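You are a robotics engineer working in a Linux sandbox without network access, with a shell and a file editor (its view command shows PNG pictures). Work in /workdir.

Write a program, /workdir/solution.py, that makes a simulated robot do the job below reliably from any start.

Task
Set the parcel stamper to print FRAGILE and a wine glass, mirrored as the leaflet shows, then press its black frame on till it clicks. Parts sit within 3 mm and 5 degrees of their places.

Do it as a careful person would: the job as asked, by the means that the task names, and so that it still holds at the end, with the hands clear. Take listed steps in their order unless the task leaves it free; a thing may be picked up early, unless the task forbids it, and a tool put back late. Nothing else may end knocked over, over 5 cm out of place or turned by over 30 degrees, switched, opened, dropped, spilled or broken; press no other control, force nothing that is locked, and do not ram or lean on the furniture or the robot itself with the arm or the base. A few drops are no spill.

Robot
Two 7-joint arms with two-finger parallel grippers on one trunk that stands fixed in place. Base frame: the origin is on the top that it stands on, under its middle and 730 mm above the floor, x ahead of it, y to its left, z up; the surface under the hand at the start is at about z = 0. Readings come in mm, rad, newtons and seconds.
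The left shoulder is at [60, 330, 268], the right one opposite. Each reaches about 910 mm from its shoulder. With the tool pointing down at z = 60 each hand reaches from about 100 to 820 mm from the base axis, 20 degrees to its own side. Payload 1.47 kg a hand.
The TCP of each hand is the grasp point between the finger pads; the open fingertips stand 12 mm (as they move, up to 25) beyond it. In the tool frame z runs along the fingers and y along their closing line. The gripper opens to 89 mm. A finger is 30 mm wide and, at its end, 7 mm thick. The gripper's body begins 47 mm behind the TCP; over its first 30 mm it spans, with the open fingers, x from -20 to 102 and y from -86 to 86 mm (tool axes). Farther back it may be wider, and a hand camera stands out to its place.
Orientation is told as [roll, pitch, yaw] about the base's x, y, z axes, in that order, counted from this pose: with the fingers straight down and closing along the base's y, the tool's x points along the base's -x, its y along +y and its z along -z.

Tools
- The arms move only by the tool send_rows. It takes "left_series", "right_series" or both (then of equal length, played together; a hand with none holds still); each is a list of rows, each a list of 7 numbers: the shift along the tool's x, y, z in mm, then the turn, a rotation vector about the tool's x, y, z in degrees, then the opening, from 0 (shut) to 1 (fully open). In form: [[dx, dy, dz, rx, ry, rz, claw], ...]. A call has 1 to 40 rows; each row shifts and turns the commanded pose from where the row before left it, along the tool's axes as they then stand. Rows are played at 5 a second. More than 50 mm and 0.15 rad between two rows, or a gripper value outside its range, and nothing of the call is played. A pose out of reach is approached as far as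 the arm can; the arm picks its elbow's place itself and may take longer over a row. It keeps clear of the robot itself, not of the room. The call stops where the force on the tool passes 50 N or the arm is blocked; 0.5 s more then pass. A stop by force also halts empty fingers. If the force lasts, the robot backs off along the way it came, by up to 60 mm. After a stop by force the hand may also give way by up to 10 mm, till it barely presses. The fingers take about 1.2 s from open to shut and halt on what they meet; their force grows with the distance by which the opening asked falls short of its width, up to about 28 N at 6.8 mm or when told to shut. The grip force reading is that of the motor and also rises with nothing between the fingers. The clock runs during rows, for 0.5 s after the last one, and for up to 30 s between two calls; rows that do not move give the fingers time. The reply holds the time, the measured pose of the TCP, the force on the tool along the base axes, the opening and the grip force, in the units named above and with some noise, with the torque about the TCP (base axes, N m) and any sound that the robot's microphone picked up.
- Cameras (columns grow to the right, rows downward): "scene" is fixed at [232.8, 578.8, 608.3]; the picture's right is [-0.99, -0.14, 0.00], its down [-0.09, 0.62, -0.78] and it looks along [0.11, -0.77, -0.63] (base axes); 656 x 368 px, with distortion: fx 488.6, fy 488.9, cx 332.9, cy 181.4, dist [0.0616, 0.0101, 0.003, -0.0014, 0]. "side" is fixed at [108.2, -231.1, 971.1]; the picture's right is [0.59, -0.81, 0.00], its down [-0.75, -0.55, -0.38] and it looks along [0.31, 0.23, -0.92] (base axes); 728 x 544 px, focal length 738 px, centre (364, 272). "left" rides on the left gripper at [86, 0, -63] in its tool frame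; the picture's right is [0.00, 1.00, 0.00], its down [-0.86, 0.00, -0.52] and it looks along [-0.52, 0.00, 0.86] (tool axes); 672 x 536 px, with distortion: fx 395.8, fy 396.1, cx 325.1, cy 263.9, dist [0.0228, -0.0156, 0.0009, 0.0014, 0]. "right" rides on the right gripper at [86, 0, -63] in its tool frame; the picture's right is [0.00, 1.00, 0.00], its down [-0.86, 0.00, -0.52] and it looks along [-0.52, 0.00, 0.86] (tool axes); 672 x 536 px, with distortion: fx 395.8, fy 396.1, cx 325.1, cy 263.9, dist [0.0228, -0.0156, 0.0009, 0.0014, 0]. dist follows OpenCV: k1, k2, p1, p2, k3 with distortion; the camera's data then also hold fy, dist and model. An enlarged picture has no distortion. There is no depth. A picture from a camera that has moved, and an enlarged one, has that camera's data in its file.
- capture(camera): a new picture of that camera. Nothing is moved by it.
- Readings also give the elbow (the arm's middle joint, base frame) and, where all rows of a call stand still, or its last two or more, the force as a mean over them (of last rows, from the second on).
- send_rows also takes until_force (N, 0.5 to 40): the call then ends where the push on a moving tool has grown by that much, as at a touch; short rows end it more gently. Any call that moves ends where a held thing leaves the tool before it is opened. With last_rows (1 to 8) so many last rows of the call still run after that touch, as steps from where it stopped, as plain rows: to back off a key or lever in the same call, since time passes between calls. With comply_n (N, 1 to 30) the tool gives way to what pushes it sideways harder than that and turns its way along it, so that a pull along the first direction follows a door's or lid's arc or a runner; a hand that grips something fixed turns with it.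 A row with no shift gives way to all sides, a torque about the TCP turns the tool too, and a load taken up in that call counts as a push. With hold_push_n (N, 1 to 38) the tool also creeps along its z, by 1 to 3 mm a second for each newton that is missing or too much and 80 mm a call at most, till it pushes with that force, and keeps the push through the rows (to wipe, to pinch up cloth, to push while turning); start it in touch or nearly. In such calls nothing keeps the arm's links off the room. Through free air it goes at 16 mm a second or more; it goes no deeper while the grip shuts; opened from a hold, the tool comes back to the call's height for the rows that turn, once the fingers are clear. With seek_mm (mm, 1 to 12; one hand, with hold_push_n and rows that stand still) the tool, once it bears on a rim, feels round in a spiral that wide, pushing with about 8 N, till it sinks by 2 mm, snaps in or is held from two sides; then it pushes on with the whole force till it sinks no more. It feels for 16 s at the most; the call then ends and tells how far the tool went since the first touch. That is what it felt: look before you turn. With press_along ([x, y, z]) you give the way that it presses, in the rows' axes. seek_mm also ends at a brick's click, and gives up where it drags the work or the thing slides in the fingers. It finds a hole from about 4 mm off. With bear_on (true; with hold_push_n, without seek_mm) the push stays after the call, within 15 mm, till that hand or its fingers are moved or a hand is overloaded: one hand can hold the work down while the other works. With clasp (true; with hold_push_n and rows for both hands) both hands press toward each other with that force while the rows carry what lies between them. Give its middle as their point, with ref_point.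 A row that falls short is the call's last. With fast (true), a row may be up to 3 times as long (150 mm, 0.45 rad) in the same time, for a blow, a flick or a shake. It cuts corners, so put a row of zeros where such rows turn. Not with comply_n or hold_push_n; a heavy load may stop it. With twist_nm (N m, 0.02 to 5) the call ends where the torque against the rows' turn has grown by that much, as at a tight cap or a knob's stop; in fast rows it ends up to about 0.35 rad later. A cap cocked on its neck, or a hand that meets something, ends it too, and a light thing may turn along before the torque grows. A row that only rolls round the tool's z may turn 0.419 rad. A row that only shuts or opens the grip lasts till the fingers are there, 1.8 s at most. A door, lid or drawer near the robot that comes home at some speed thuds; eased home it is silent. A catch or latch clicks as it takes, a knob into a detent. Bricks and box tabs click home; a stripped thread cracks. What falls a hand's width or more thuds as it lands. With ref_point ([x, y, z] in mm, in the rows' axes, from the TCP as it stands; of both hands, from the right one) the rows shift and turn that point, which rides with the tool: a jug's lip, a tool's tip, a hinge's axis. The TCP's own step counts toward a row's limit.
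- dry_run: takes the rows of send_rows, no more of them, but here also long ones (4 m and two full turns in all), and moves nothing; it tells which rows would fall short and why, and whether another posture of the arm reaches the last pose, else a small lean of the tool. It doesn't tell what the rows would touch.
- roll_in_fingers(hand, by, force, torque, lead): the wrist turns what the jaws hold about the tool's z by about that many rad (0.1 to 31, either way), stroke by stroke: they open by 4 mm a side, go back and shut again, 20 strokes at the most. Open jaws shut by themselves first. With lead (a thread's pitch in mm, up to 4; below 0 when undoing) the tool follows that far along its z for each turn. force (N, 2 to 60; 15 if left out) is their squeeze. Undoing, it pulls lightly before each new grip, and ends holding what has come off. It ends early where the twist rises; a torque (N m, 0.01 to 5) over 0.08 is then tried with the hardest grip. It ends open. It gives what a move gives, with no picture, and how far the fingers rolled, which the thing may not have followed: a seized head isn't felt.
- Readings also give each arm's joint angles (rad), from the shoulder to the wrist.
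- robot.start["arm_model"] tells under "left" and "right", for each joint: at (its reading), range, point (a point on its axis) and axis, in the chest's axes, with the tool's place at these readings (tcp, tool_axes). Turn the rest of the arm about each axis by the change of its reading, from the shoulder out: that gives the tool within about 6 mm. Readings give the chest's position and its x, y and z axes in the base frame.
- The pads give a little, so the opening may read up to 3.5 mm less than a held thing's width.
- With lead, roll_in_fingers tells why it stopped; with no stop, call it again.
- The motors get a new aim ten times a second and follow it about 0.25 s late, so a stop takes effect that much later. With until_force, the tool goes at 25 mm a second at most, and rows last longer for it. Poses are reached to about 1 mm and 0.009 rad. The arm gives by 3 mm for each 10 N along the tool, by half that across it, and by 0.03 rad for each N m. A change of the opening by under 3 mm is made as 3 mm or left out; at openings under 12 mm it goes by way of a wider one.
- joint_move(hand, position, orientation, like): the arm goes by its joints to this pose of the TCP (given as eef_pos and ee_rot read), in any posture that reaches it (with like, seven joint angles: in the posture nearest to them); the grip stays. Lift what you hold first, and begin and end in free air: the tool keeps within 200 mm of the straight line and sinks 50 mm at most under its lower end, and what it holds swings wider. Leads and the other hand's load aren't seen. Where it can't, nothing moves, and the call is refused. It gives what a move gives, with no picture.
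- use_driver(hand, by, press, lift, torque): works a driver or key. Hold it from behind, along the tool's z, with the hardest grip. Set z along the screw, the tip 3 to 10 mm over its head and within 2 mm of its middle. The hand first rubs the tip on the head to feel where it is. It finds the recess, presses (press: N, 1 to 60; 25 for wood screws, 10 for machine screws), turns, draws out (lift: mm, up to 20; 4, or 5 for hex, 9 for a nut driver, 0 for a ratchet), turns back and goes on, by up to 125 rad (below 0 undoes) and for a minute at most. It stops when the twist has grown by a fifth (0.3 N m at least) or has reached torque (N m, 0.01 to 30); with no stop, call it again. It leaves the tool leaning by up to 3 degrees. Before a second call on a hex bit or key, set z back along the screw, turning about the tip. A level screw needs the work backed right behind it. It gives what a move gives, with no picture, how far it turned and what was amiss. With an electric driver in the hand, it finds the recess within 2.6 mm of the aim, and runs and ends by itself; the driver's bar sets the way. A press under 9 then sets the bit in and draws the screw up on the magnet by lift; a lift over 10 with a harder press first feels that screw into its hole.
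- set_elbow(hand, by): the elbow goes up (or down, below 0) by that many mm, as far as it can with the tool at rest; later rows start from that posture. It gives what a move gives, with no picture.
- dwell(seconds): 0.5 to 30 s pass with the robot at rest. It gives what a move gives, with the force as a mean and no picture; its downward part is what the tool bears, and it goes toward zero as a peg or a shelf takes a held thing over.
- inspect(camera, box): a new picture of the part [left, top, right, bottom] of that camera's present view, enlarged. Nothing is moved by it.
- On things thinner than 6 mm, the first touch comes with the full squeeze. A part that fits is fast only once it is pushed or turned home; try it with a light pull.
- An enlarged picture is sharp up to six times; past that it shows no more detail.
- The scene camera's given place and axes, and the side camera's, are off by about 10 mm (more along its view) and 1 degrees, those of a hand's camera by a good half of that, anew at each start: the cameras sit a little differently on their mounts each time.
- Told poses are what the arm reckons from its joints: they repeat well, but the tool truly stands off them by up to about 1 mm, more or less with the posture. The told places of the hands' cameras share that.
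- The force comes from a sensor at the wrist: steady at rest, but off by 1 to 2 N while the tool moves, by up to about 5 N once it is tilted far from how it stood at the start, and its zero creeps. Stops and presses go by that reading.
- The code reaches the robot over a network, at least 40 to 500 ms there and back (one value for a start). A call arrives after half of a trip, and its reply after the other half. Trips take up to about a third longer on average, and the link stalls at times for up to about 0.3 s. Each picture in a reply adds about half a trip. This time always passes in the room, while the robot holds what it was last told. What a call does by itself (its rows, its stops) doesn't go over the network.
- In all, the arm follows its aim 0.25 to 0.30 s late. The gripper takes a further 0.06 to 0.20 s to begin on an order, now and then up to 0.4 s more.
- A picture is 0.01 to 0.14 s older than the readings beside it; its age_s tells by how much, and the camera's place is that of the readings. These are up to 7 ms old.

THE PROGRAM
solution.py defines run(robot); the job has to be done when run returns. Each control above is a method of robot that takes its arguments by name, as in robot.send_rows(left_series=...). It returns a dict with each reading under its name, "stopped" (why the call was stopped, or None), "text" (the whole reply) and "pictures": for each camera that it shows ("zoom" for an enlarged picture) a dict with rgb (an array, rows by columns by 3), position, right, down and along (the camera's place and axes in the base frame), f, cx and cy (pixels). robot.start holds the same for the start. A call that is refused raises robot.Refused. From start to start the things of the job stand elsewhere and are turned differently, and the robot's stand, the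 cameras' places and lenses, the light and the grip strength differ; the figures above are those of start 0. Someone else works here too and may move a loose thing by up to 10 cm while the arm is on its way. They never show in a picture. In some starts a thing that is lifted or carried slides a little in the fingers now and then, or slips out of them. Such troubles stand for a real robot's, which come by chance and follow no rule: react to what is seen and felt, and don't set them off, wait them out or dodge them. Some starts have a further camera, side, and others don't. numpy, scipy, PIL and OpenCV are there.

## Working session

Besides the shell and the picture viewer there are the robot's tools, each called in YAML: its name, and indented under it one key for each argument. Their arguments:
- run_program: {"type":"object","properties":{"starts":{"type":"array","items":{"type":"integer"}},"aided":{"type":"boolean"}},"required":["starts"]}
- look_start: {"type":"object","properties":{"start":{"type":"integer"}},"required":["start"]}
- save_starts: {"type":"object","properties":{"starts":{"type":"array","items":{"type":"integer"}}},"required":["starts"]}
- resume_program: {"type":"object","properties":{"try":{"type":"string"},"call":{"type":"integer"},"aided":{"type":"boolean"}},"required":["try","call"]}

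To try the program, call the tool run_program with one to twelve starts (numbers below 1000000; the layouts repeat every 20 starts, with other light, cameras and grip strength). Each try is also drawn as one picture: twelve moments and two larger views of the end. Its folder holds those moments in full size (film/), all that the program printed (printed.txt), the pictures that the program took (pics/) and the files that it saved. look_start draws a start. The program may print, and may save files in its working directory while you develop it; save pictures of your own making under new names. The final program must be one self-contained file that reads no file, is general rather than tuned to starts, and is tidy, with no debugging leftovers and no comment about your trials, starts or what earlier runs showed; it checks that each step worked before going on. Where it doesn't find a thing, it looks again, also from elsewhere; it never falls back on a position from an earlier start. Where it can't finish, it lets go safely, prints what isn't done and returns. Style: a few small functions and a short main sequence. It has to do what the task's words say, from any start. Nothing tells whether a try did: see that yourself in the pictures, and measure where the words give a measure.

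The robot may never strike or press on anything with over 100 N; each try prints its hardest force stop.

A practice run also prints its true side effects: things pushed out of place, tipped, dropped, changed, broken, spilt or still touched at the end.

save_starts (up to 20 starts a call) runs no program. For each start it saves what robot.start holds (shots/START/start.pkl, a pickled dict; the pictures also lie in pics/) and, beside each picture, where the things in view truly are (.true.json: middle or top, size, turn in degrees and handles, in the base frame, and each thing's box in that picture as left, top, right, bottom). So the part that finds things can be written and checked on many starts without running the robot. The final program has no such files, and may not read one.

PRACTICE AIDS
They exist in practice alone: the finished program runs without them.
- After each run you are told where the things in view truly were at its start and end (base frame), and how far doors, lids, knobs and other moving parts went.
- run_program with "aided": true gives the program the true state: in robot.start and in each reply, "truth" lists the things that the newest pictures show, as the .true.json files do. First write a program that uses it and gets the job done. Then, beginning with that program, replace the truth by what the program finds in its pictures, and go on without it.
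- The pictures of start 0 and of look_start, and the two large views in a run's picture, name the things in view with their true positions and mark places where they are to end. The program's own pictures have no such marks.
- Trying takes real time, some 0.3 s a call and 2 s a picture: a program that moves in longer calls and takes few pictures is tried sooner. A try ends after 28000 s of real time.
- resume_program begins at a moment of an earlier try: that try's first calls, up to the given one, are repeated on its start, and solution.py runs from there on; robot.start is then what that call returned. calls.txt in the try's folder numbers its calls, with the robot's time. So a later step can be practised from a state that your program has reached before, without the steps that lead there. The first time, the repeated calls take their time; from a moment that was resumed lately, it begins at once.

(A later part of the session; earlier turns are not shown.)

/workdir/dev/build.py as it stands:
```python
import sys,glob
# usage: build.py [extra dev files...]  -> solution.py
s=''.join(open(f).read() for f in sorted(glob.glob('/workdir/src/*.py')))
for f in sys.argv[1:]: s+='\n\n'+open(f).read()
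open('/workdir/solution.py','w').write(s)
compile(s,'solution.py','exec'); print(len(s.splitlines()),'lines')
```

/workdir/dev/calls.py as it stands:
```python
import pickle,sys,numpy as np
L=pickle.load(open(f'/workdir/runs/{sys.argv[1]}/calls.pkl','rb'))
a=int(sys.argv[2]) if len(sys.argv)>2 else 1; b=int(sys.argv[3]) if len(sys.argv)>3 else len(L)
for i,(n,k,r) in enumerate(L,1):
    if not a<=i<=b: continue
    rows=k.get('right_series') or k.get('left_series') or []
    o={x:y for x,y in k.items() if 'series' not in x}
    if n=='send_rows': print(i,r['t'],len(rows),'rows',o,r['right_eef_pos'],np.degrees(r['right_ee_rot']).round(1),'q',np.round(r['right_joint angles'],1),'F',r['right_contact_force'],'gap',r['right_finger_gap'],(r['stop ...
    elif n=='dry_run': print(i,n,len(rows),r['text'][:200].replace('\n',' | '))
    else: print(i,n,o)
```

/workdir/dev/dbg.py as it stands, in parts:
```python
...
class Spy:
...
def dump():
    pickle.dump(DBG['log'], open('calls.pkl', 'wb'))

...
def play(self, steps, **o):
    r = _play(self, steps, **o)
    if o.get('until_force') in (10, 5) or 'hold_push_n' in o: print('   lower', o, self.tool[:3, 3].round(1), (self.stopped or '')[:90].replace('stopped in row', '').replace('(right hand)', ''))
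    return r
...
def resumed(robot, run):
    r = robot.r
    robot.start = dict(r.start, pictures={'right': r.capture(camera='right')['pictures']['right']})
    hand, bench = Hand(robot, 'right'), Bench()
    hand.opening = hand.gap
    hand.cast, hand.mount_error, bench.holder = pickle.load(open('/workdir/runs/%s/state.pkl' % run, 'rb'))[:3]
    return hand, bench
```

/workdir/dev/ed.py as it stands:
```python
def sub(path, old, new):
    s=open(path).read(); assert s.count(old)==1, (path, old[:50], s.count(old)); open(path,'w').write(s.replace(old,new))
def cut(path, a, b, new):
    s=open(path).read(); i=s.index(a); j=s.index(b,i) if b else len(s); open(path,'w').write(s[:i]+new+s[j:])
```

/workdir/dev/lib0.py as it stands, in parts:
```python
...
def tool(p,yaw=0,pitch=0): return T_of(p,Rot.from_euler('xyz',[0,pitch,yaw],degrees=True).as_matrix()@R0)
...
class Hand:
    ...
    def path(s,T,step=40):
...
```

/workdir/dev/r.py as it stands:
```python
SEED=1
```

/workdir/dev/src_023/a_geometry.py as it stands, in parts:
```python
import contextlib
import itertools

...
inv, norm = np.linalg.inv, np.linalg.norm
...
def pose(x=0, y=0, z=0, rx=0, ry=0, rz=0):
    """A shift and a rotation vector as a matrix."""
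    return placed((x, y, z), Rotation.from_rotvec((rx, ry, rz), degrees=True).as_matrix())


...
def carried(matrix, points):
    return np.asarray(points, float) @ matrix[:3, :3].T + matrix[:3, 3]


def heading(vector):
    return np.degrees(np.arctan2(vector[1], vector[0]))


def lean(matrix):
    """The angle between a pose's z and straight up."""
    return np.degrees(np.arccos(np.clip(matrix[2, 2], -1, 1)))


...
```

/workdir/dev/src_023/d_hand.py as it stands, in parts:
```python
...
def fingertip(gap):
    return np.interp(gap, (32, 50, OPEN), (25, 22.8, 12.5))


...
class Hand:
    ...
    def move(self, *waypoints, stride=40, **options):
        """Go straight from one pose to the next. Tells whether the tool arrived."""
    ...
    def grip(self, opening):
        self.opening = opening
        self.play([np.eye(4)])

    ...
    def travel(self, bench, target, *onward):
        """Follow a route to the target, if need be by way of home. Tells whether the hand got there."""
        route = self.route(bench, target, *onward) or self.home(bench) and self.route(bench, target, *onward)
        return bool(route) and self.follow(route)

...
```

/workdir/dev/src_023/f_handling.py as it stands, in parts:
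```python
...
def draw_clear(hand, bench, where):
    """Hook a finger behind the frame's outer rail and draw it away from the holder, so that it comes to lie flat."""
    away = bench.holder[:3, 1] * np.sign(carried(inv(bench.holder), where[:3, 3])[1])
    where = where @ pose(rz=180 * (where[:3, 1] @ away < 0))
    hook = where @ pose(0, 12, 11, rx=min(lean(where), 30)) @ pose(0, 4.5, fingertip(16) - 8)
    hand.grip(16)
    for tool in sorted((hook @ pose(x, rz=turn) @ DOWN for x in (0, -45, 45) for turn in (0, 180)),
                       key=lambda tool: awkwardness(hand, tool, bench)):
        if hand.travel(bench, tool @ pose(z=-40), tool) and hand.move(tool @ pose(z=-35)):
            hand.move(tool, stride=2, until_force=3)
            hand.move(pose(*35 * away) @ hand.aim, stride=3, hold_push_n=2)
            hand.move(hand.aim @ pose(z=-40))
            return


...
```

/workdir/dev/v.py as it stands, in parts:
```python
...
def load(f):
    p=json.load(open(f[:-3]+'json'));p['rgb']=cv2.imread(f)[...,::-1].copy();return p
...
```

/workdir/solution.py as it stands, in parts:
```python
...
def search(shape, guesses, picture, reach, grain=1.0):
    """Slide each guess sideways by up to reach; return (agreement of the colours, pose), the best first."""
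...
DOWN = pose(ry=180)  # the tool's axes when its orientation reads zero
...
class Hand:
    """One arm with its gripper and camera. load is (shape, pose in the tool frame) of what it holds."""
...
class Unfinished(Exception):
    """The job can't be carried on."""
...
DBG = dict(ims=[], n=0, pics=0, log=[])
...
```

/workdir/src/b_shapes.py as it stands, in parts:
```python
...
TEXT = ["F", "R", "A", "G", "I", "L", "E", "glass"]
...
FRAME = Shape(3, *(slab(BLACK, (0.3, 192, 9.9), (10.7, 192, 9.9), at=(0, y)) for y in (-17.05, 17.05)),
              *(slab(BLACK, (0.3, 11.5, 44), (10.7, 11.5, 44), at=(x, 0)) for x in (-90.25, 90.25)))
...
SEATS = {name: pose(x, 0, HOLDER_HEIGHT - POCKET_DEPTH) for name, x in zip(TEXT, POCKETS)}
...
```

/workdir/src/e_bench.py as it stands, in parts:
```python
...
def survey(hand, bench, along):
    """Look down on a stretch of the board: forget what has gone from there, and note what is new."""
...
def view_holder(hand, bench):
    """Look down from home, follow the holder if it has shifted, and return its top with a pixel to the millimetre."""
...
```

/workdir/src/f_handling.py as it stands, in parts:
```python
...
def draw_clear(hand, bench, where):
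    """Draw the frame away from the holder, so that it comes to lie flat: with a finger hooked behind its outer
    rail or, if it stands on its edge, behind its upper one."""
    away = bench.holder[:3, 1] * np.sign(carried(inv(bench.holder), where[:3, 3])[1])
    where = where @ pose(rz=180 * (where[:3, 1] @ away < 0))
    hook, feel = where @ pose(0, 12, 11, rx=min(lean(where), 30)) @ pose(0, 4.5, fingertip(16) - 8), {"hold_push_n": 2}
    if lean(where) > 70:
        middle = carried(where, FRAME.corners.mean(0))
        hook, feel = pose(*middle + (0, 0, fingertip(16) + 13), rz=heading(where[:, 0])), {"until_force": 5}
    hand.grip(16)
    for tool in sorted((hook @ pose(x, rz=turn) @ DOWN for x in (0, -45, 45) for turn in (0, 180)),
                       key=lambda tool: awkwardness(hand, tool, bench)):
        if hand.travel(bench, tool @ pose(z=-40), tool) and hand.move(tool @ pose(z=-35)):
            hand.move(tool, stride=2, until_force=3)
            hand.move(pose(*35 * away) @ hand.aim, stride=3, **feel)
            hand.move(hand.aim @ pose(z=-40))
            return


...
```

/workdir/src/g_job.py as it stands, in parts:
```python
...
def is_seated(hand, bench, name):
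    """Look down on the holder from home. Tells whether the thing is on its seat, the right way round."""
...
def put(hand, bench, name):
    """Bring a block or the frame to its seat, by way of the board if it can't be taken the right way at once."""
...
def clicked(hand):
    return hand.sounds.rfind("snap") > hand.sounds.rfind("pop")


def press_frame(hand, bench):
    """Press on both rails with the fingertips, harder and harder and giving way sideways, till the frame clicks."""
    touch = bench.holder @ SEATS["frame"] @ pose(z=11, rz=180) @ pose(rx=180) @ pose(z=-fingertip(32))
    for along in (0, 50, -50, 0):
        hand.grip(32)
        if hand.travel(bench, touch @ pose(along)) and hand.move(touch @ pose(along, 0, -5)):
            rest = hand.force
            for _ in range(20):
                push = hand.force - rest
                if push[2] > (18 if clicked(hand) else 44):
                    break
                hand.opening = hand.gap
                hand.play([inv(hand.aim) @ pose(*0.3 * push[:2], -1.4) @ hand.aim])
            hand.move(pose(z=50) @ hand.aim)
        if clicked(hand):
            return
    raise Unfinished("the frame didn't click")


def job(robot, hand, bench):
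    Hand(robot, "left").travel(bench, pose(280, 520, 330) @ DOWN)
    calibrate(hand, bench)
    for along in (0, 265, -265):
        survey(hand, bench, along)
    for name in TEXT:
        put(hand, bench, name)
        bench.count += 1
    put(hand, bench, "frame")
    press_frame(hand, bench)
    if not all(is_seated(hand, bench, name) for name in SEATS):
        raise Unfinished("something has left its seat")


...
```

```bash
cd /workdir; cat > dev/x7.py <<'E'
import builtins
LINES = []
def print(*a):
    LINES.append(' '.join(str(x) for x in a))
ATTEMPTS = 7
def run(robot):
    robot = Spy(robot)
    name, count = RUNS[min(RUNS, key=lambda t: abs(t - robot.start['t']))]
    hand, bench = resumed(robot, name); bench.count = count
    try:
        if count < 8:
            for along in (0, 265, -265): survey(hand, bench, along)
            LINES.clear()
        put(hand, bench, (TEXT + ['frame'])[count]); end = 'put'
        if count == 8: press_frame(hand, bench); end = [is_seated(hand, bench, n) for n in SEATS]
    except Exception:
        end = traceback.format_exc()[-500:]
    dump(); builtins.print('\n'.join(l[:140] for l in LINES), end)
E
echo "RUNS={1043:('024_start50',8),215:('024_start66',1)}" > dev/r.py; python3 dev/build.py dev/dbg.py dev/r.py dev/x7.py; grep -nE ' (214.8|1043.5) s' runs/024_start66/calls.txt runs/024_start50/calls.txt
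```

```text
1120 lines
runs/024_start66/calls.txt:144:144 214.8 s send_rows
runs/024_start50/calls.txt:728:728 1043.5 s send_rows
```

resume_program:
  try: "024_start50"
  call: 728

```text
start 50: the program ran to its end; ended at 1210 s after 144 calls; force stops 0; side effects: none; picture: runs/025_start50/film.png
truly, at the start (base frame, mm): letter f block middle [505.0, 22.0, 21.0], turned 27.0 degrees; letter r block middle [278.0, -395.0, 21.0], turned -143.0 degrees; letter a block middle [472.0, 131.0, 21.0], turned -146.0 degrees; letter g block middle [388.0, -353.0, 21.0], turned 32.0 degrees; letter i block middle [400.0, 125.0, 21.0], turned -111.0 degrees; letter l block middle [302.0, -521.0, 21.0], turned 35.0 degrees; letter e block middle [422.0, 22.0, 21.0], turned -122.0 degrees; wine glass block middle [478.0, -376.0, 21.0], turned 159.0 degrees; retaining frame middle [470.0, -165.0, 12.0], turned -80.0 degrees; letter o block middle [302.0, 50.0, 21.0], turned -94.0 degrees; orange t-shirt middle [340.0, 341.0, 31.0], its own corners (two of the hem, then the upper outer ends) [[353.0, 307.0, 7.0], [357.0, 334.0, 1.0], [425.0, 399.0, 1.0], [238.0, 313.0, 1.0]], the middle of its top edge [322.0, 385.0, 2.0], 21% lying open; type holder middle [362.0, -180.0, 19.0], turned -90.0 degrees; green work board middle [372.0, -180.0, 9.0], turned -90.0 degrees; leaflet middle [640.0, -165.0, 133.0], turned -92.0 degrees; letter t block middle [277.0, -330.0, 21.0], turned -87.0 degrees; letter p block middle [432.0, -410.0, 21.0], turned 94.0 degrees
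truly, at the end (base frame, mm): letter f block middle [362.0, -253.0, 35.0], turned -90.0 degrees; letter r block middle [362.0, -232.0, 35.0], turned -90.0 degrees; letter a block middle [362.0, -211.0, 35.0], turned -90.0 degrees; letter g block middle [362.0, -190.0, 35.0], turned -90.0 degrees; letter i block middle [362.0, -168.0, 35.0], turned 90.0 degrees; letter l block middle [362.0, -148.0, 35.0], turned -90.0 degrees; letter e block middle [362.0, -127.0, 35.0], turned -90.0 degrees; wine glass block middle [362.0, -106.0, 35.0], turned -90.0 degrees; retaining frame middle [361.0, -181.0, 38.0], turned -90.0 degrees; type holder middle [362.0, -179.0, 19.0], turned -90.0 degrees; green work board middle [373.0, -180.0, 9.0], turned -90.0 degrees; letter t block middle [278.0, -330.0, 21.0], turned -87.0 degrees; letter o block middle [302.0, 50.0, 21.0], turned -94.0 degrees; letter p block middle [433.0, -410.0, 21.0], turned 94.0 degrees; leaflet middle [640.0, -165.0, 133.0], turned -92.0 degrees; orange t-shirt middle [340.0, 341.0, 31.0], its own corners (two of the hem, then the upper outer ends) [[353.0, 307.0, 7.0], [357.0, 334.0, 1.0], [425.0, 399.0, 1.0], [238.0, 313.0, 1.0]], the middle of its top edge [322.0, 385.0, 2.0], 21% lying open
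   seen ['T'] q0.90 [ 277. -331.   21.] -87 lean 0 ov 2
   lower {'until_force': 5} [ 267.2 -147.2   65.5] 
pick frame None t 1069.0 FAILED gap 15.8 at [ 267. -148.  106.] wrist 105 call 17 ov 2
pick frame ('', 5, 53) t 1091.1 OK gap 43.9 at [ 276. -192.   62.] wrist 96 call 30 ov 4
   load True q0.76 [-1.05  0.21 27.02  0.04] was [ 0.   -0.   26.53  0.  ] gap 43.9 ov 5
   holder 0.66 [-0.57 -0.29  0.45  0.33]
   lower {'until_force': 5} [ 361.8 -177.9   58.1] 
   !! call 94 t 1162.8 [ 353. -135.   93.] gap 43.6  stopped in row 2 (right hand): the held thing left the tool; the commanded pose is now 
   !! call 118 t 1184.9 [ 354. -233.   95.] gap 34.3  stopped in row 2 (right hand): the held thing left the tool; the commanded pose is now
   !! call 137 t 1204.4 [ 361. -180.   68.] gap 30.7  stopped in row 1 (right hand): the held thing left the tool; the commanded pose is now Traceback (most recent call last):
  File "solution.py", line 1117, in run
    if count == 8: press_frame(hand, bench); end = [is_seated(hand, bench, n) for n in SEATS]
                   ~~~~~~~~~~~^^^^^^^^^^^^^
  File "solution.py", line 981, in press_frame
    raise Unfinished("the frame didn't click")
<run_path>.Unfinished: the frame didn't click
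```

resume_program:
  try: "024_start66"
  call: 144

```text
start 66: the program ran to its end; ended at 364 s after 119 calls; force stops 0; side effects: none; picture: runs/026_start66/film.png
truly, at the start (base frame, mm): letter f block middle [342.0, -95.0, 21.0], turned 161.0 degrees; letter r block middle [385.0, -460.0, 21.0], turned 155.0 degrees; letter a block middle [473.0, 61.0, 21.0], turned -92.0 degrees; letter g block middle [461.0, -408.0, 21.0], turned 179.0 degrees; letter i block middle [293.0, -51.0, 21.0], turned 9.0 degrees; letter l block middle [327.0, -549.0, 21.0], turned -93.0 degrees; letter e block middle [350.0, -51.0, 21.0], turned -5.0 degrees; wine glass block middle [419.0, -380.0, 21.0], turned -129.0 degrees; retaining frame middle [462.0, -156.0, 12.0], turned -118.0 degrees; letter o block middle [302.0, 0.0, 21.0], turned -94.0 degrees; type holder middle [362.0, -230.0, 19.0], turned -90.0 degrees; letter t block middle [277.0, -380.0, 21.0], turned -87.0 degrees; orange t-shirt middle [340.0, 291.0, 31.0], its own corners (two of the hem, then the upper outer ends) [[353.0, 257.0, 7.0], [357.0, 284.0, 1.0], [425.0, 349.0, 1.0], [238.0, 263.0, 1.0]], the middle of its top edge [322.0, 335.0, 2.0], 21% lying open; green work board middle [372.0, -230.0, 9.0], turned -90.0 degrees; letter p block middle [432.0, -460.0, 21.0], turned 94.0 degrees; leaflet middle [637.0, -230.0, 133.0], turned -90.0 degrees
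truly, at the end (base frame, mm): letter f block middle [362.0, -304.0, 35.0], turned -89.0 degrees; letter r block middle [362.0, -282.0, 35.0], turned -90.0 degrees; letter a block middle [473.0, 61.0, 21.0], turned -92.0 degrees; letter g block middle [461.0, -408.0, 21.0], turned 179.0 degrees; letter i block middle [293.0, -51.0, 21.0], turned 9.0 degrees; letter l block middle [327.0, -549.0, 21.0], turned -93.0 degrees; letter e block middle [350.0, -51.0, 21.0], turned -5.0 degrees; wine glass block middle [419.0, -380.0, 21.0], turned -129.0 degrees; retaining frame middle [462.0, -156.0, 12.0], turned -118.0 degrees; type holder middle [362.0, -230.0, 19.0], turned -90.0 degrees; green work board middle [372.0, -230.0, 9.0], turned -90.0 degrees; letter t block middle [277.0, -380.0, 21.0], turned -87.0 degrees; letter p block middle [432.0, -460.0, 21.0], turned 94.0 degrees; leaflet middle [637.0, -230.0, 133.0], turned -90.0 degrees; red tape gun middle [251.0, 534.0, 29.0], turned 10.0 degrees; letter o block middle [302.0, 0.0, 21.0], turned -94.0 degrees
pick 1 None t 243.5 FAILED gap 30.7 at [ 362. -287.  213.] wrist -86 call 49 ov 10
pick 1 ('LUMP', 245, 45) t 261.7 OK gap 36.3 at [ 154. -212.   62.] wrist -12 call 56 ov 10
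   load False q0.83 [  1.27  -0.    27.23 -25.  ] was [  1.27  -0.    27.23 -25.  ] gap 36.3 ov 10
set_down [ 282. -185.   82.] lean 165 call 63
   seen [2] q0.86 [ 268. -183.   15.] 75 lean 90 ov 11
pick 2 ('', 15, 31) t 296.4 OK gap 22.0 at [ 285. -170.   65.] wrist 158 call 78 ov 12
   load True q0.69 [  2.42  -0.02  42.17 -31.76] was [  1.91  -0.    41.26 -32.  ] gap 22.0 ov 13
set_down [ 461. -277.   82.] lean 147 call 89
   seen ['R'] q0.88 [ 463. -321.   21.] -90 lean 0 ov 14
pick R ('', 0, 31) t 344.2 OK gap 22.0 at [ 461. -313.   77.] wrist 92 call 104 ov 15
   load True q0.73 [ 6.11 -0.12 40.18 -0.15] was [ 5.5 -0.  41.   0. ] gap 22.0 ov 16
   holder 0.68 [ 0.29 -0.16  0.5   0.15]
   lower {'until_force': 10} [ 361.8 -275.9   60.6]  put
```

```bash
cd /workdir; python3 dev/calls.py 025_start50 54 140 | sed -E 's/q \[[^]]*\]//; s/\[[ 0-9.e+-]*\] +F/F/; s/rows \{\}//' | cut -c1-110; grep -h snap runs/02[34]*/log.txt | sed 's/.*gap/gap/'
```

```text
54 1120.4 1  [363.4, -179.8, 68.1] F [-1.7, 0.2, 6.9] gap 32.3  
55 1121.2 1  [363.4, -179.7, 68.0] F [-1.4, -2.5, 9.5] gap 32.3  
56 1122.0 1  [363.7, -179.8, 68.0] F [-3.0, 0.0, 13.8] gap 32.7  
57 1122.9 1  [363.5, -179.7, 68.0] F [-1.7, -1.4, 15.3] gap 32.3  
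58 1123.7 1  [363.7, -179.7, 67.9] F [-2.7, -2.5, 19.9] gap 32.7  
59 1125.2 1  [362.6, -179.6, 65.6] F [-2.9, -0.1, 20.9] gap 40.3  
60 1126.9 1  [360.9, -179.9, 62.8] F [-1.4, 2.5, 11.8] gap 45.5  
61 1128.3 1  [360.5, -180.0, 60.9] F [-2.5, 1.7, 12.5] gap 47.5  
62 1129.8 1  [359.1, -180.2, 55.8] F [0.2, 0.8, 5.1] gap 52.5  
63 1131.2 1  [359.5, -180.0, 55.0] F [0.2, 0.1, 5.7] gap 53.5  
64 1132.6 1  [359.4, -180.6, 52.8] F [-0.2, -0.1, 5.3] gap 55.4  
65 1134.1 1  [358.9, -181.1, 50.9] F [-1.6, -0.8, 5.4] gap 56.8  
66 1135.6 1  [358.6, -181.1, 49.5] F [-1.1, -0.3, 4.1] gap 58.1  
67 1137.1 1  [358.3, -181.3, 47.7] F [-0.1, 0.4, 2.4] gap 59.1  
68 1138.5 1  [358.2, -181.4, 46.4] F [-1.4, -0.2, 4.9] gap 59.7  
69 1140.0 2  [358.5, -180.9, 95.1] F [-0.7, 0.4, -0.1] gap 59.7  
70 1141.5 1  [358.5, -180.9, 95.0] F [-0.5, 0.3, 0.0] gap 31.7  
71 dry_run 2 every row is in reach
72 1142.7 2  [362.2, -129.5, 89.6] F [-0.7, 0.2, 0.1] gap 31.7  
73 1143.5 1  [361.7, -130.8, 72.9] F [-0.7, 0.3, 0.3] gap 31.7  
74 1144.3 1  [361.9, -130.1, 71.6] F [-0.7, 0.1, 0.2] gap 31.7  
75 1145.2 1  [362.3, -130.1, 69.9] F [-0.5, 0.4, -0.1] gap 31.7  
76 1146.0 1  [362.2, -130.1, 68.6] F [-0.6, 0.3, 0.1] gap 31.7  
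77 1146.8 1  [362.4, -130.0, 68.3] F [-0.5, 0.2, 2.1] gap 31.7  
78 1147.6 1  [362.5, -130.0, 68.2] F [-1.7, -0.9, 5.4] gap 31.7  
79 1148.4 1  [362.7, -130.0, 68.2] F [-1.9, -0.9, 9.2] gap 32.0  
80 1149.2 1  [362.8, -130.0, 67.9] F [-2.7, -1.2, 11.8] gap 32.0  
81 1150.1 1  [362.9, -130.0, 67.9] F [-2.2, -0.6, 13.3] gap 32.0  
82 1150.9 1  [362.9, -130.0, 67.8] F [-2.2, -0.7, 17.1] gap 32.3  
83 1151.7 1  [362.9, -130.0, 67.8] F [-1.9, -0.2, 18.5] gap 32.3  
84 1152.5 1  [362.9, -129.9, 67.7] F [-2.5, -0.7, 20.9] gap 32.7  
85 1153.3 1  [362.9, -129.9, 67.7] F [-2.8, -0.8, 24.7] gap 33.3  
86 1154.2 1  [363.0, -129.9, 67.6] F [-3.5, -1.4, 27.1] gap 33.3  
87 1155.0 1  [363.0, -129.9, 67.6] F [-3.3, -0.7, 28.7] gap 33.7  
88 1155.8 1  [362.8, -129.8, 67.4] F [-2.5, -2.6, 32.3] gap 34.0  
89 1156.6 1  [362.7, -129.8, 67.4] F [-3.0, -0.1, 33.8] gap 34.3  
90 1157.4 1  [362.5, -129.6, 67.6] F [-2.3, 0.7, 34.6] gap 34.3  
91 1158.9 1  [363.1, -129.4, 67.2] F [-1.6, -0.6, 35.7] gap 35.6  
92 1160.5 1  [362.3, -129.7, 65.3] F [-6.6, -1.9, 43.2] gap 43.6  
93 1161.8 1  [362.0, -129.5, 63.8] F [-0.7, 0.2, 35.3] gap 48.8  
94 1162.8 2  [353.2, -135.2, 93.2] F [-1.0, 0.2, 0.3] gap 43.6 stopped in row 2 (right hand): the held thing l
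95 1164.0 1  [353.4, -135.3, 93.4] F [-0.7, 0.3, 0.1] gap 31.7  
96 dry_run 3 every row is in reach
97 1165.5 4  [362.1, -230.1, 90.2] F [-0.7, 0.5, 0.2] gap 31.7  
98 1166.5 1  [362.2, -229.6, 72.5] F [-0.9, 0.5, 0.1] gap 31.7  
99 1167.3 1  [362.2, -229.7, 71.5] F [-0.9, 0.4, 0.2] gap 31.7  
100 1168.1 1  [362.6, -229.5, 70.6] F [-0.6, 0.3, 0.3] gap 31.7  
101 1169.0 1  [362.7, -229.6, 68.4] F [-0.7, 0.4, 0.2] gap 31.7  
102 1169.8 1  [363.0, -229.5, 68.2] F [-0.7, 0.4, 2.3] gap 31.7  
103 1170.6 1  [363.0, -229.5, 68.1] F [-2.1, -0.3, 5.9] gap 31.7  
104 1171.4 1  [363.1, -229.5, 68.1] F [-1.5, 0.5, 7.3] gap 31.7  
105 1172.2 1  [363.6, -229.2, 68.1] F [-3.3, -0.3, 12.4] gap 32.0  
106 1173.0 1  [363.5, -229.2, 68.1] F [-2.2, -1.5, 14.2] gap 32.0  
107 1173.9 1  [363.8, -229.1, 68.0] F [-3.7, 0.3, 16.5] gap 32.3  
108 1174.7 1  [363.8, -229.1, 68.0] F [-3.4, -1.4, 20.6] gap 32.3  
109 1175.5 1  [363.7, -229.2, 67.9] F [-3.2, -0.4, 22.4] gap 32.3  
110 1176.3 1  [363.4, -229.2, 67.8] F [-2.9, 0.9, 23.8] gap 32.7  
111 1177.1 1  [363.5, -229.2, 67.7] F [-4.2, -0.1, 28.8] gap 33.3  
112 1178.0 1  [363.3, -229.2, 67.6] F [-3.1, -1.1, 30.4] gap 33.7  
113 1178.8 1  [363.0, -229.4, 67.4] F [-2.4, -0.4, 31.8] gap 34.3  
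114 1179.6 1  [363.1, -229.4, 67.4] F [-4.4, -1.1, 37.3] gap 34.3  
115 1181.1 1  [363.4, -229.6, 67.4] F [0.0, 2.1, 37.0] gap 34.0  
116 1182.6 1  [363.1, -229.6, 67.2] F [-3.0, -0.4, 40.6] gap 34.6  
117 1183.9 1  [364.1, -229.5, 67.7] F [-1.7, -2.3, 46.1] gap 32.7  
118 1184.9 2  [354.3, -232.6, 95.3] F [-0.7, 0.4, 0.3] gap 34.3 stopped in row 2 (right hand): the held thing 
119 1186.2 1  [354.5, -232.6, 95.2] F [-0.6, 0.4, 0.0] gap 31.7  
120 dry_run 2 every row is in reach
121 1187.3 2  [362.2, -179.8, 89.7] F [-0.9, 0.4, 0.2] gap 31.7  
122 1188.1 1  [362.6, -179.9, 73.4] F [-0.7, 0.3, 0.2] gap 31.7  
123 1189.0 1  [362.7, -180.4, 72.1] F [-0.7, 0.2, 0.2] gap 31.7  
124 1189.8 1  [362.8, -180.3, 69.9] F [-0.6, 0.2, 0.0] gap 31.7  
125 1190.6 1  [362.8, -180.3, 68.8] F [-0.7, 0.2, 0.3] gap 31.7  
126 1191.4 1  [362.9, -180.4, 68.1] F [-0.4, 0.3, 1.1] gap 31.7  
127 1192.2 1  [363.1, -180.4, 68.0] F [-1.7, -0.5, 5.2] gap 31.7  
128 1193.1 1  [363.0, -180.3, 68.0] F [-0.4, -1.9, 7.2] gap 31.7  
129 1193.9 1  [363.2, -180.3, 68.0] F [-2.2, -0.4, 9.4] gap 32.0  
130 1194.7 1  [363.3, -180.3, 67.9] F [-2.8, -0.3, 13.5] gap 32.0  
131 1195.5 1  [363.5, -180.2, 68.0] F [-3.6, -0.7, 16.1] gap 32.0  
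132 1196.3 1  [363.3, -180.1, 67.9] F [-2.5, -2.0, 17.9] gap 32.3  
133 1197.2 1  [363.3, -180.1, 67.8] F [-3.6, 0.4, 21.4] gap 32.3  
134 1198.5 1  [362.1, -179.9, 67.2] F [-5.3, 0.2, 24.9] gap 34.3  
135 1200.6 1  [361.6, -179.9, 66.8] F [-4.5, -2.0, 28.2] gap 36.3  
136 1201.9 1  [361.4, -179.9, 68.1] F [-4.5, -0.7, 31.1] gap 28.1  
137 1204.4 1  [361.1, -179.8, 68.3] F [0.7, -0.3, 2.5] gap 30.7 stopped in row 1 (right hand): the held thing 
138 1205.7 1  [361.9, -179.6, 68.1] F [-0.6, -0.7, 5.2] gap 31.4  
139 1206.5 1  [362.0, -179.8, 68.0] F [-1.1, -0.1, 8.0] gap 31.4  
140 1207.4 1  [362.4, -179.8, 68.0] F [-2.4, -0.7, 10.4] gap 31.7  
gap 34.0 snap  F [-1.6 -1.6 27.7]
gap 33.2 snap  F [-2.2  0.1 22.9]
gap 33.2 snap  F [-2.6  0.3 23.5]
gap 33.6 snap  F [-3.3 -1.2 25.4]
gap 33.8 snap  F [-3.1 -2.  30. ]
gap 33.1 snap  F [-2.9 -2.3 23.4]
gap 33.7 snap  F [-2.9 -0.4 25.3]
gap 33.2 snap  F [-2.6 -1.7 22.6]
gap 32.7 snap  F [-2.1 -1.4 14.3]
```

```bash
cd /workdir; grep -n -A16 'def press_frame' dev/src_014/g_job.py | grep -E 'grip|fingertip'; for r in 014_start5 014_start17 014_start1 014_start9 016_start0 020_start18 022_start8 023_start195 023_start216; do python3 - $r <<'E'
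import pickle,sys,numpy as np
L=pickle.load(open('/workdir/runs/%s/calls.pkl'%sys.argv[1],'rb'))
R=[r for n,k,r in L if n=='send_rows' and 'right_series' in k and len(k['right_series'])==1 and abs(k['right_series'][0][2]-1.4)<.05]
R=[r for r in R if r['right_contact_force'][2]>2]
print(sys.argv[1],' '.join('%.0fN/%.1f/x%.1f%s'%(r['right_contact_force'][2],r['right_finger_gap'],r['right_eef_pos'][0]-360,'*' if r.get('heard') else '') for r in R[::2][:14]+R[-1:]))
E
done; grep -n 'hand.grip(3' runs/01[6789]*/solution.py runs/020*/solution.py
```

```text
74-    """Press on both rails with the fingertips, harder and harder and giving way sideways, till the frame clicks."""
76-    touch = bench.holder @ SEATS["frame"] @ pose(z=11, rz=180) @ pose(rx=180) @ pose(z=-fingertip(30))
78-        hand.grip(30)
014_start5 4N/30.4/x1.7 11N/30.4/x2.0 14N/30.4/x2.2 18N/30.8/x1.8*
014_start17 5N/30.4/x2.1 9N/30.4/x2.2 16N/30.8/x2.5 22N/31.2/x2.1 25N/31.2/x2.2 26N/31.6/x1.4*
014_start1 2N/30.1/x1.6 9N/30.1/x2.1 12N/30.4/x2.0 18N/30.7/x2.5 22N/31.2/x1.8* 22N/31.2/x1.8*
014_start9 3N/30.1/x1.9 9N/30.1/x2.3 16N/30.4/x3.1 19N/30.7/x3.0 22N/30.7/x2.3*
020_start18 4N/30.4/x0.6 10N/30.4/x1.1 14N/30.8/x1.1 20N/31.3/x0.7 25N/31.5/x0.6 29N/31.5/x1.0 34N/25.5/x-1.0*
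022_start8 3N/31.8/x2.1 9N/32.5/x2.9 15N/32.5/x2.7 19N/32.9/x2.8 26N/33.6/x2.8 28N/33.6/x1.7* 28N/33.6/x1.7*
023_start195 3N/31.9/x3.2 10N/32.3/x3.8 16N/32.7/x4.0 19N/32.7/x3.8 26N/33.4/x3.5 30N/33.8/x3.0* 30N/33.8/x3.0*
023_start216 2N/32.0/x2.2 9N/32.4/x2.5 13N/32.8/x2.7 19N/32.8/x2.5 23N/33.1/x1.7* 23N/33.1/x1.7*
runs/016_start0/solution.py:641:    hand.grip(31)
runs/016_start0/solution.py:932:        hand.grip(30)
runs/017_start8/solution.py:650:    hand.grip(31)
runs/017_start8/solution.py:943:        hand.grip(30)
runs/018_start18/solution.py:650:    hand.grip(31)
runs/018_start18/solution.py:943:        hand.grip(30)
runs/019_start18/solution.py:650:    hand.grip(31)
runs/019_start18/solution.py:957:        hand.grip(30)
runs/020_start18/solution.py:650:    hand.grip(31)
runs/020_start18/solution.py:965:        hand.grip(30)Traceback (most recent call last):
  File "<stdin>", line 2, in <module>
FileNotFoundError: [Errno 2] No such file or directory: '/workdir/runs/016_start0/calls.pkl'
```

```bash
cd /workdir; python3 - <<'E'
import sys; sys.path.insert(0,'dev')
from ed import sub
sub('src/f_handling.py','''    """Draw the frame away from the holder, so that it comes to lie flat: with a finger hooked behind its outer
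    rail or, if it stands on its edge, behind its upper one."""
''','''    """Bring a leaning frame to lie flat: hook a finger behind its outer rail and draw it away from the holder.
    One that stands on its edge has its top side outward, so its upper rail is pushed the other way."""
''')
sub('src/f_handling.py','''    hook, feel = where @ pose(0, 12, 11, rx=min(lean(where), 30)) @ pose(0, 4.5, fingertip(16) - 8), {"hold_push_n": 2}
    if lean(where) > 70:
        middle = carried(where, FRAME.corners.mean(0))
        hook, feel = pose(*middle + (0, 0, fingertip(16) + 13), rz=heading(where[:, 0])), {"until_force": 5}
''','''    hook = where @ pose(0, 12, 11, rx=min(lean(where), 30)) @ pose(0, 4.5, fingertip(16) - 8)
    pull, feel = 35 * away, {"hold_push_n": 2}
    if lean(where) > 70:
        hook = pose(*carried(where, (0, 0, 5.5)) + (0, 0, fingertip(16) + 13), rz=heading(where[:, 0]))
        pull, feel = -22 * away, {"until_force": 5}
''')
sub('src/f_handling.py','pose(*35 * away) @ hand.aim','pose(*pull) @ hand.aim')
E
cat > dev/x8.py <<'E'
import builtins
def print(*a): pass
def run(robot):
    robot = Spy(robot)
    hand, bench = resumed(robot, '023_start216'); bench.count = 8
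    for mode, gap in MODES:
        out = []
        for along, side in ((0, 0), (50, 1), (-50, -1), (20, -1.5), (-20, 1.5)):
            view_holder(hand, bench); hand.grip(45)
            touch = bench.holder @ SEATS["frame"] @ pose(z=11, rz=180) @ pose(rx=180) @ pose(z=-fingertip(gap))
            hand.grip(gap)
            hand.travel(bench, touch @ pose(along, side)); hand.move(touch @ pose(along, side, -5))
            rest, top = hand.force, 0
            for _ in range(20):
                push = hand.force - rest; top = max(top, push[2])
                if push[2] > 40 or abs(hand.gap - gap - 1) > 4.5: break
                if mode == 'follow': hand.opening = hand.gap
                hand.play([inv(hand.aim) @ pose(*0.3 * push[:2], -1.4) @ hand.aim])
            out.append('%+.1f:%.0fN/g%.0f/y%.1f%s' % (side, top, hand.gap, carried(inv(bench.holder), hand.tool[:3, 3])[1], hand.sounds)); hand.sounds = ''
            hand.move(pose(z=50) @ hand.aim)
        builtins.print(mode, gap, ' '.join(out))
    dump()
E
echo "MODES=[(m,g) for m in ('follow','const') for g in (29,30.5,32)]" > dev/r.py; python3 dev/build.py dev/dbg.py dev/r.py dev/x8.py; tail -1 runs/023_start216/calls.txt
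```

```text
1125 lines
312 424.6 s inspect
```

resume_program:
  try: "023_start216"
  call: 303

```text
start 216: the program ran to its end; ended at 1277 s after 809 calls; force stops 0; side effects: none; picture: runs/027_start216/film.png
truly, at the start (base frame, mm): letter f block middle [467.0, -30.0, 21.0], turned -128.0 degrees; letter r block middle [464.0, -459.0, 21.0], turned 49.0 degrees; letter a block middle [319.0, 131.0, 21.0], turned 19.0 degrees; letter g block middle [345.0, -17.0, 21.0], turned -74.0 degrees; letter i block middle [418.0, 181.0, 18.0], turned -147.0 degrees; letter l block middle [324.0, -466.0, 21.0], turned -131.0 degrees; letter e block middle [440.0, 16.0, 21.0], turned -19.0 degrees; wine glass block middle [394.0, -327.0, 21.0], turned -114.0 degrees; retaining frame middle [462.0, -180.0, 12.0], turned -90.0 degrees; type holder middle [362.0, -180.0, 19.0], turned -90.0 degrees; letter o block middle [302.0, 50.0, 21.0], turned -94.0 degrees; green work board middle [372.0, -180.0, 9.0], turned -90.0 degrees; leaflet middle [637.0, -177.0, 133.0], turned -89.0 degrees; orange t-shirt middle [340.0, 341.0, 31.0], its own corners (two of the hem, then the upper outer ends) [[353.0, 307.0, 7.0], [357.0, 334.0, 1.0], [425.0, 399.0, 1.0], [238.0, 313.0, 1.0]], the middle of its top edge [322.0, 385.0, 2.0], 21% lying open; letter t block middle [277.0, -330.0, 21.0], turned -87.0 degrees; letter p block middle [432.0, -410.0, 21.0], turned 94.0 degrees
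truly, at the end (base frame, mm): letter f block middle [360.0, -256.0, 35.0], turned -90.0 degrees; letter r block middle [361.0, -236.0, 35.0], turned -90.0 degrees; letter a block middle [361.0, -214.0, 35.0], turned -90.0 degrees; letter g block middle [361.0, -193.0, 35.0], turned -90.0 degrees; letter i block middle [361.0, -172.0, 35.0], turned -90.0 degrees; letter l block middle [361.0, -151.0, 35.0], turned -90.0 degrees; letter e block middle [361.0, -130.0, 35.0], turned -90.0 degrees; wine glass block middle [361.0, -109.0, 35.0], turned -90.0 degrees; retaining frame middle [361.0, -183.0, 38.0], turned 90.0 degrees; type holder middle [361.0, -183.0, 19.0], turned -90.0 degrees; green work board middle [370.0, -182.0, 9.0], turned -90.0 degrees; letter t block middle [275.0, -332.0, 21.0], turned -87.0 degrees; letter p block middle [431.0, -412.0, 21.0], turned 94.0 degrees; leaflet middle [637.0, -177.0, 133.0], turned -89.0 degrees; letter o block middle [301.0, 48.0, 21.0], turned -94.0 degrees; red tape gun middle [251.0, 584.0, 29.0], turned 10.0 degrees
follow 29 +0.0:41N/g32/y-0.3 +1.0:39N/g32/y0.6 -1.0:39N/g39/y-2.5 -1.5:43N/g31/y-3.1 +1.5:37N/g35/y-0.5
follow 30.5 +0.0:41N/g34/y-0.3 +1.0:40N/g38/y0.5 -1.0:41N/g34/y-1.8 -1.5:43N/g32/y-4.0 +1.5:40N/g33/y0.2
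follow 32 +0.0:42N/g35/y-0.5 +1.0:39N/g34/y-1.4 -1.0:40N/g38/y-2.8 -1.5:39N/g28/y-2.5 +1.5:36N/g51/y1.1
const 29 +0.0:41N/g28/y-0.7 +1.0:18N/g41/y1.3 -1.0:29N/g37/y-1.7 -1.5:19N/g22/y-1.4 +1.5:26N/g42/y-0.5
const 30.5 +0.0:29N/g27/y-2.4 +1.0:22N/g42/y0.4 -1.0:40N/g29/y-1.8 -1.5:42N/g29/y-3.0 +1.5:42N/g28/y0.6
const 32 +0.0:26N/g32/y-0.6 +1.0:24N/g26/y-0.7 -1.0:36N/g44/y-3.4 -1.5:42N/g35/y-4.5 +1.5:22N/g28/y0.8
```

```bash
cd /workdir; python3 - <<'E'
import sys; sys.path.insert(0,'dev')
from ed import sub
sub('src/g_job.py','''    touch = bench.holder @ SEATS["frame"] @ pose(z=11, rz=180) @ pose(rx=180) @ pose(z=-fingertip(32))
''','''    gap = 30.5
    touch = bench.holder @ SEATS["frame"] @ pose(z=11, rz=180) @ pose(rx=180) @ pose(z=-fingertip(gap))
''')
sub('src/g_job.py','hand.grip(32)','hand.grip(gap)')
sub('src/g_job.py','''                if push[2] > (18 if clicked(hand) else 44):
                    break
                hand.opening = hand.gap
''','''                if push[2] > (18 if clicked(hand) else 44) or abs(hand.gap - gap) > 6:
                    break
                hand.opening = hand.gap  # the fingers spread under load, and slide off if they are driven back
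''')
E
echo "RUNS={1043:('024_start50',8),215:('024_start66',1)}" > dev/r.py; python3 dev/build.py dev/dbg.py dev/r.py dev/x7.py
```

```text
1122 lines
```

resume_program:
  try: "024_start50"
  call: 728

```text
start 50: the program ran to its end; ended at 1149 s after 86 calls; force stops 0; side effects: none; picture: runs/028_start50/film.png
truly, at the start (base frame, mm): letter f block middle [505.0, 22.0, 21.0], turned 27.0 degrees; letter r block middle [278.0, -395.0, 21.0], turned -143.0 degrees; letter a block middle [472.0, 131.0, 21.0], turned -146.0 degrees; letter g block middle [388.0, -353.0, 21.0], turned 32.0 degrees; letter i block middle [400.0, 125.0, 21.0], turned -111.0 degrees; letter l block middle [302.0, -521.0, 21.0], turned 35.0 degrees; letter e block middle [422.0, 22.0, 21.0], turned -122.0 degrees; wine glass block middle [478.0, -376.0, 21.0], turned 159.0 degrees; retaining frame middle [470.0, -165.0, 12.0], turned -80.0 degrees; letter o block middle [302.0, 50.0, 21.0], turned -94.0 degrees; orange t-shirt middle [340.0, 341.0, 31.0], its own corners (two of the hem, then the upper outer ends) [[353.0, 307.0, 7.0], [357.0, 334.0, 1.0], [425.0, 399.0, 1.0], [238.0, 313.0, 1.0]], the middle of its top edge [322.0, 385.0, 2.0], 21% lying open; type holder middle [362.0, -180.0, 19.0], turned -90.0 degrees; green work board middle [372.0, -180.0, 9.0], turned -90.0 degrees; leaflet middle [640.0, -165.0, 133.0], turned -92.0 degrees; letter t block middle [277.0, -330.0, 21.0], turned -87.0 degrees; letter p block middle [432.0, -410.0, 21.0], turned 94.0 degrees
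truly, at the end (base frame, mm): letter f block middle [362.0, -254.0, 35.0], turned -90.0 degrees; letter r block middle [362.0, -233.0, 35.0], turned -90.0 degrees; letter a block middle [362.0, -212.0, 35.0], turned -90.0 degrees; letter g block middle [362.0, -191.0, 35.0], turned -90.0 degrees; letter i block middle [362.0, -169.0, 35.0], turned 90.0 degrees; letter l block middle [362.0, -149.0, 35.0], turned -90.0 degrees; letter e block middle [362.0, -128.0, 35.0], turned -90.0 degrees; wine glass block middle [362.0, -106.0, 35.0], turned -90.0 degrees; retaining frame middle [362.0, -180.0, 38.0], turned -90.0 degrees; type holder middle [362.0, -180.0, 19.0], turned -90.0 degrees; green work board middle [372.0, -180.0, 9.0], turned -90.0 degrees; letter t block middle [277.0, -330.0, 21.0], turned -87.0 degrees; letter p block middle [432.0, -410.0, 21.0], turned 94.0 degrees; leaflet middle [640.0, -165.0, 133.0], turned -92.0 degrees; red tape gun middle [251.0, 584.0, 29.0], turned 10.0 degrees; letter o block middle [302.0, 50.0, 21.0], turned -94.0 degrees
   seen ['T'] q0.90 [ 278. -331.   21.] -87 lean 0 ov 2
   lower {'until_force': 5} [ 323.3 -147.3   66.3] 
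pick frame None t 1068.1 FAILED gap 15.8 at [ 323. -147.  107.] wrist 103 call 17 ov 2
   lower {'hold_push_n': 2} [ 264.9 -146.5   32.4] 
pick frame None t 1088.1 FAILED gap 15.8 at [ 260. -147.   72.] wrist -41 call 29 ov 4
pick frame ('', 5, 53) t 1109.5 OK gap 43.9 at [ 289. -190.   62.] wrist 95 call 43 ov 6
   load True q0.78 [-0.42  0.3  26.53  0.  ] was [ 0.   -0.   26.53  0.  ] gap 43.9 ov 7
   holder 0.68 [-0.73 -0.06  0.22  0.32]
   lower {'until_force': 5} [ 361.9 -179.2   59.3]  25 : the force on the tool changed by as much as was asked; the
   !! call 73 t 1143.6 [ 363. -180.   68.] gap 31.4 snap  F [-3.  -1.3 25.8] [True, True, True, True, True, True, True, True, True]
```

```bash
cd /workdir; python3 - <<'E'
import sys; sys.path.insert(0,'dev')
from ed import sub
sub('src/a_geometry.py','import contextlib\n','''"""Set the parcel stamper to print FRAGILE and a wine glass, then press its frame on till it clicks.

The right arm does the work and sees with its own camera. Things are found by fitting their outlines to the
pictures, and blocks are told apart by their raised signs. Each part is looked at before it is taken, once more
in the fingers, and again on its seat. One that has been moved or dropped is searched for, and one that lies
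badly is first set down in a better way.
"""
import contextlib
''')
sub('src/g_job.py','''    if not all(is_seated(hand, bench, name) for name in SEATS):
        raise Unfinished("something has left its seat")
''','''    if loose := [name for name in SEATS if not is_seated(hand, bench, name)]:
        raise Unfinished(f"{', '.join(loose)} didn't stay in place")
''')
sub('src/g_job.py','''    Hand(robot, "left").travel(bench, pose(280, 520, 330) @ DOWN)
''','''    Hand(robot, "left").travel(bench, pose(280, 520, 330) @ DOWN)  # out of the way
''')
E
python3 dev/build.py; python3 - <<'E'
import ast,re,collections
s=open('/workdir/solution.py').read(); t=ast.parse(s)
names=[n.name for n in ast.walk(t) if isinstance(n,(ast.FunctionDef,ast.ClassDef))]+[x.id for n in t.body if isinstance(n,ast.Assign) for g in n.targets for x in ast.walk(g) if isinstance(x,ast.Name)]
print('unused',[n for n in names if len(re.findall(r'\b%s\b'%n,s))<2])
for f in ast.walk(t):
    if isinstance(f,ast.FunctionDef):
        st={n.id for n in ast.walk(f) if isinstance(n,ast.Name) and isinstance(n.ctx,ast.Store)}|{a.arg for a in f.args.args}
        ld={n.id for n in ast.walk(f) if isinstance(n,ast.Name) and isinstance(n.ctx,ast.Load)}
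        if st-ld-{'_','self'}: print(f.name,st-ld-{'_','self'})
print('longest line',max(map(len,s.split('\n'))),'longest fn',sorted(((f.end_lineno-f.lineno+1,f.name) for f in ast.walk(t) if isinstance(f,ast.FunctionDef)))[-4:])
print([l for l in s.split('\n') if re.search(r'open\(|DBG|truth|pickle|start \d|run \d',l)])
E
rm -rf dev/src_029; cp -r src dev/src_029
```

```text
1026 lines
unused ['run']
longest line 130 longest fn [(21, 'search'), (22, 'set_down'), (25, 'refine'), (31, 'find_edges')]
[]
```

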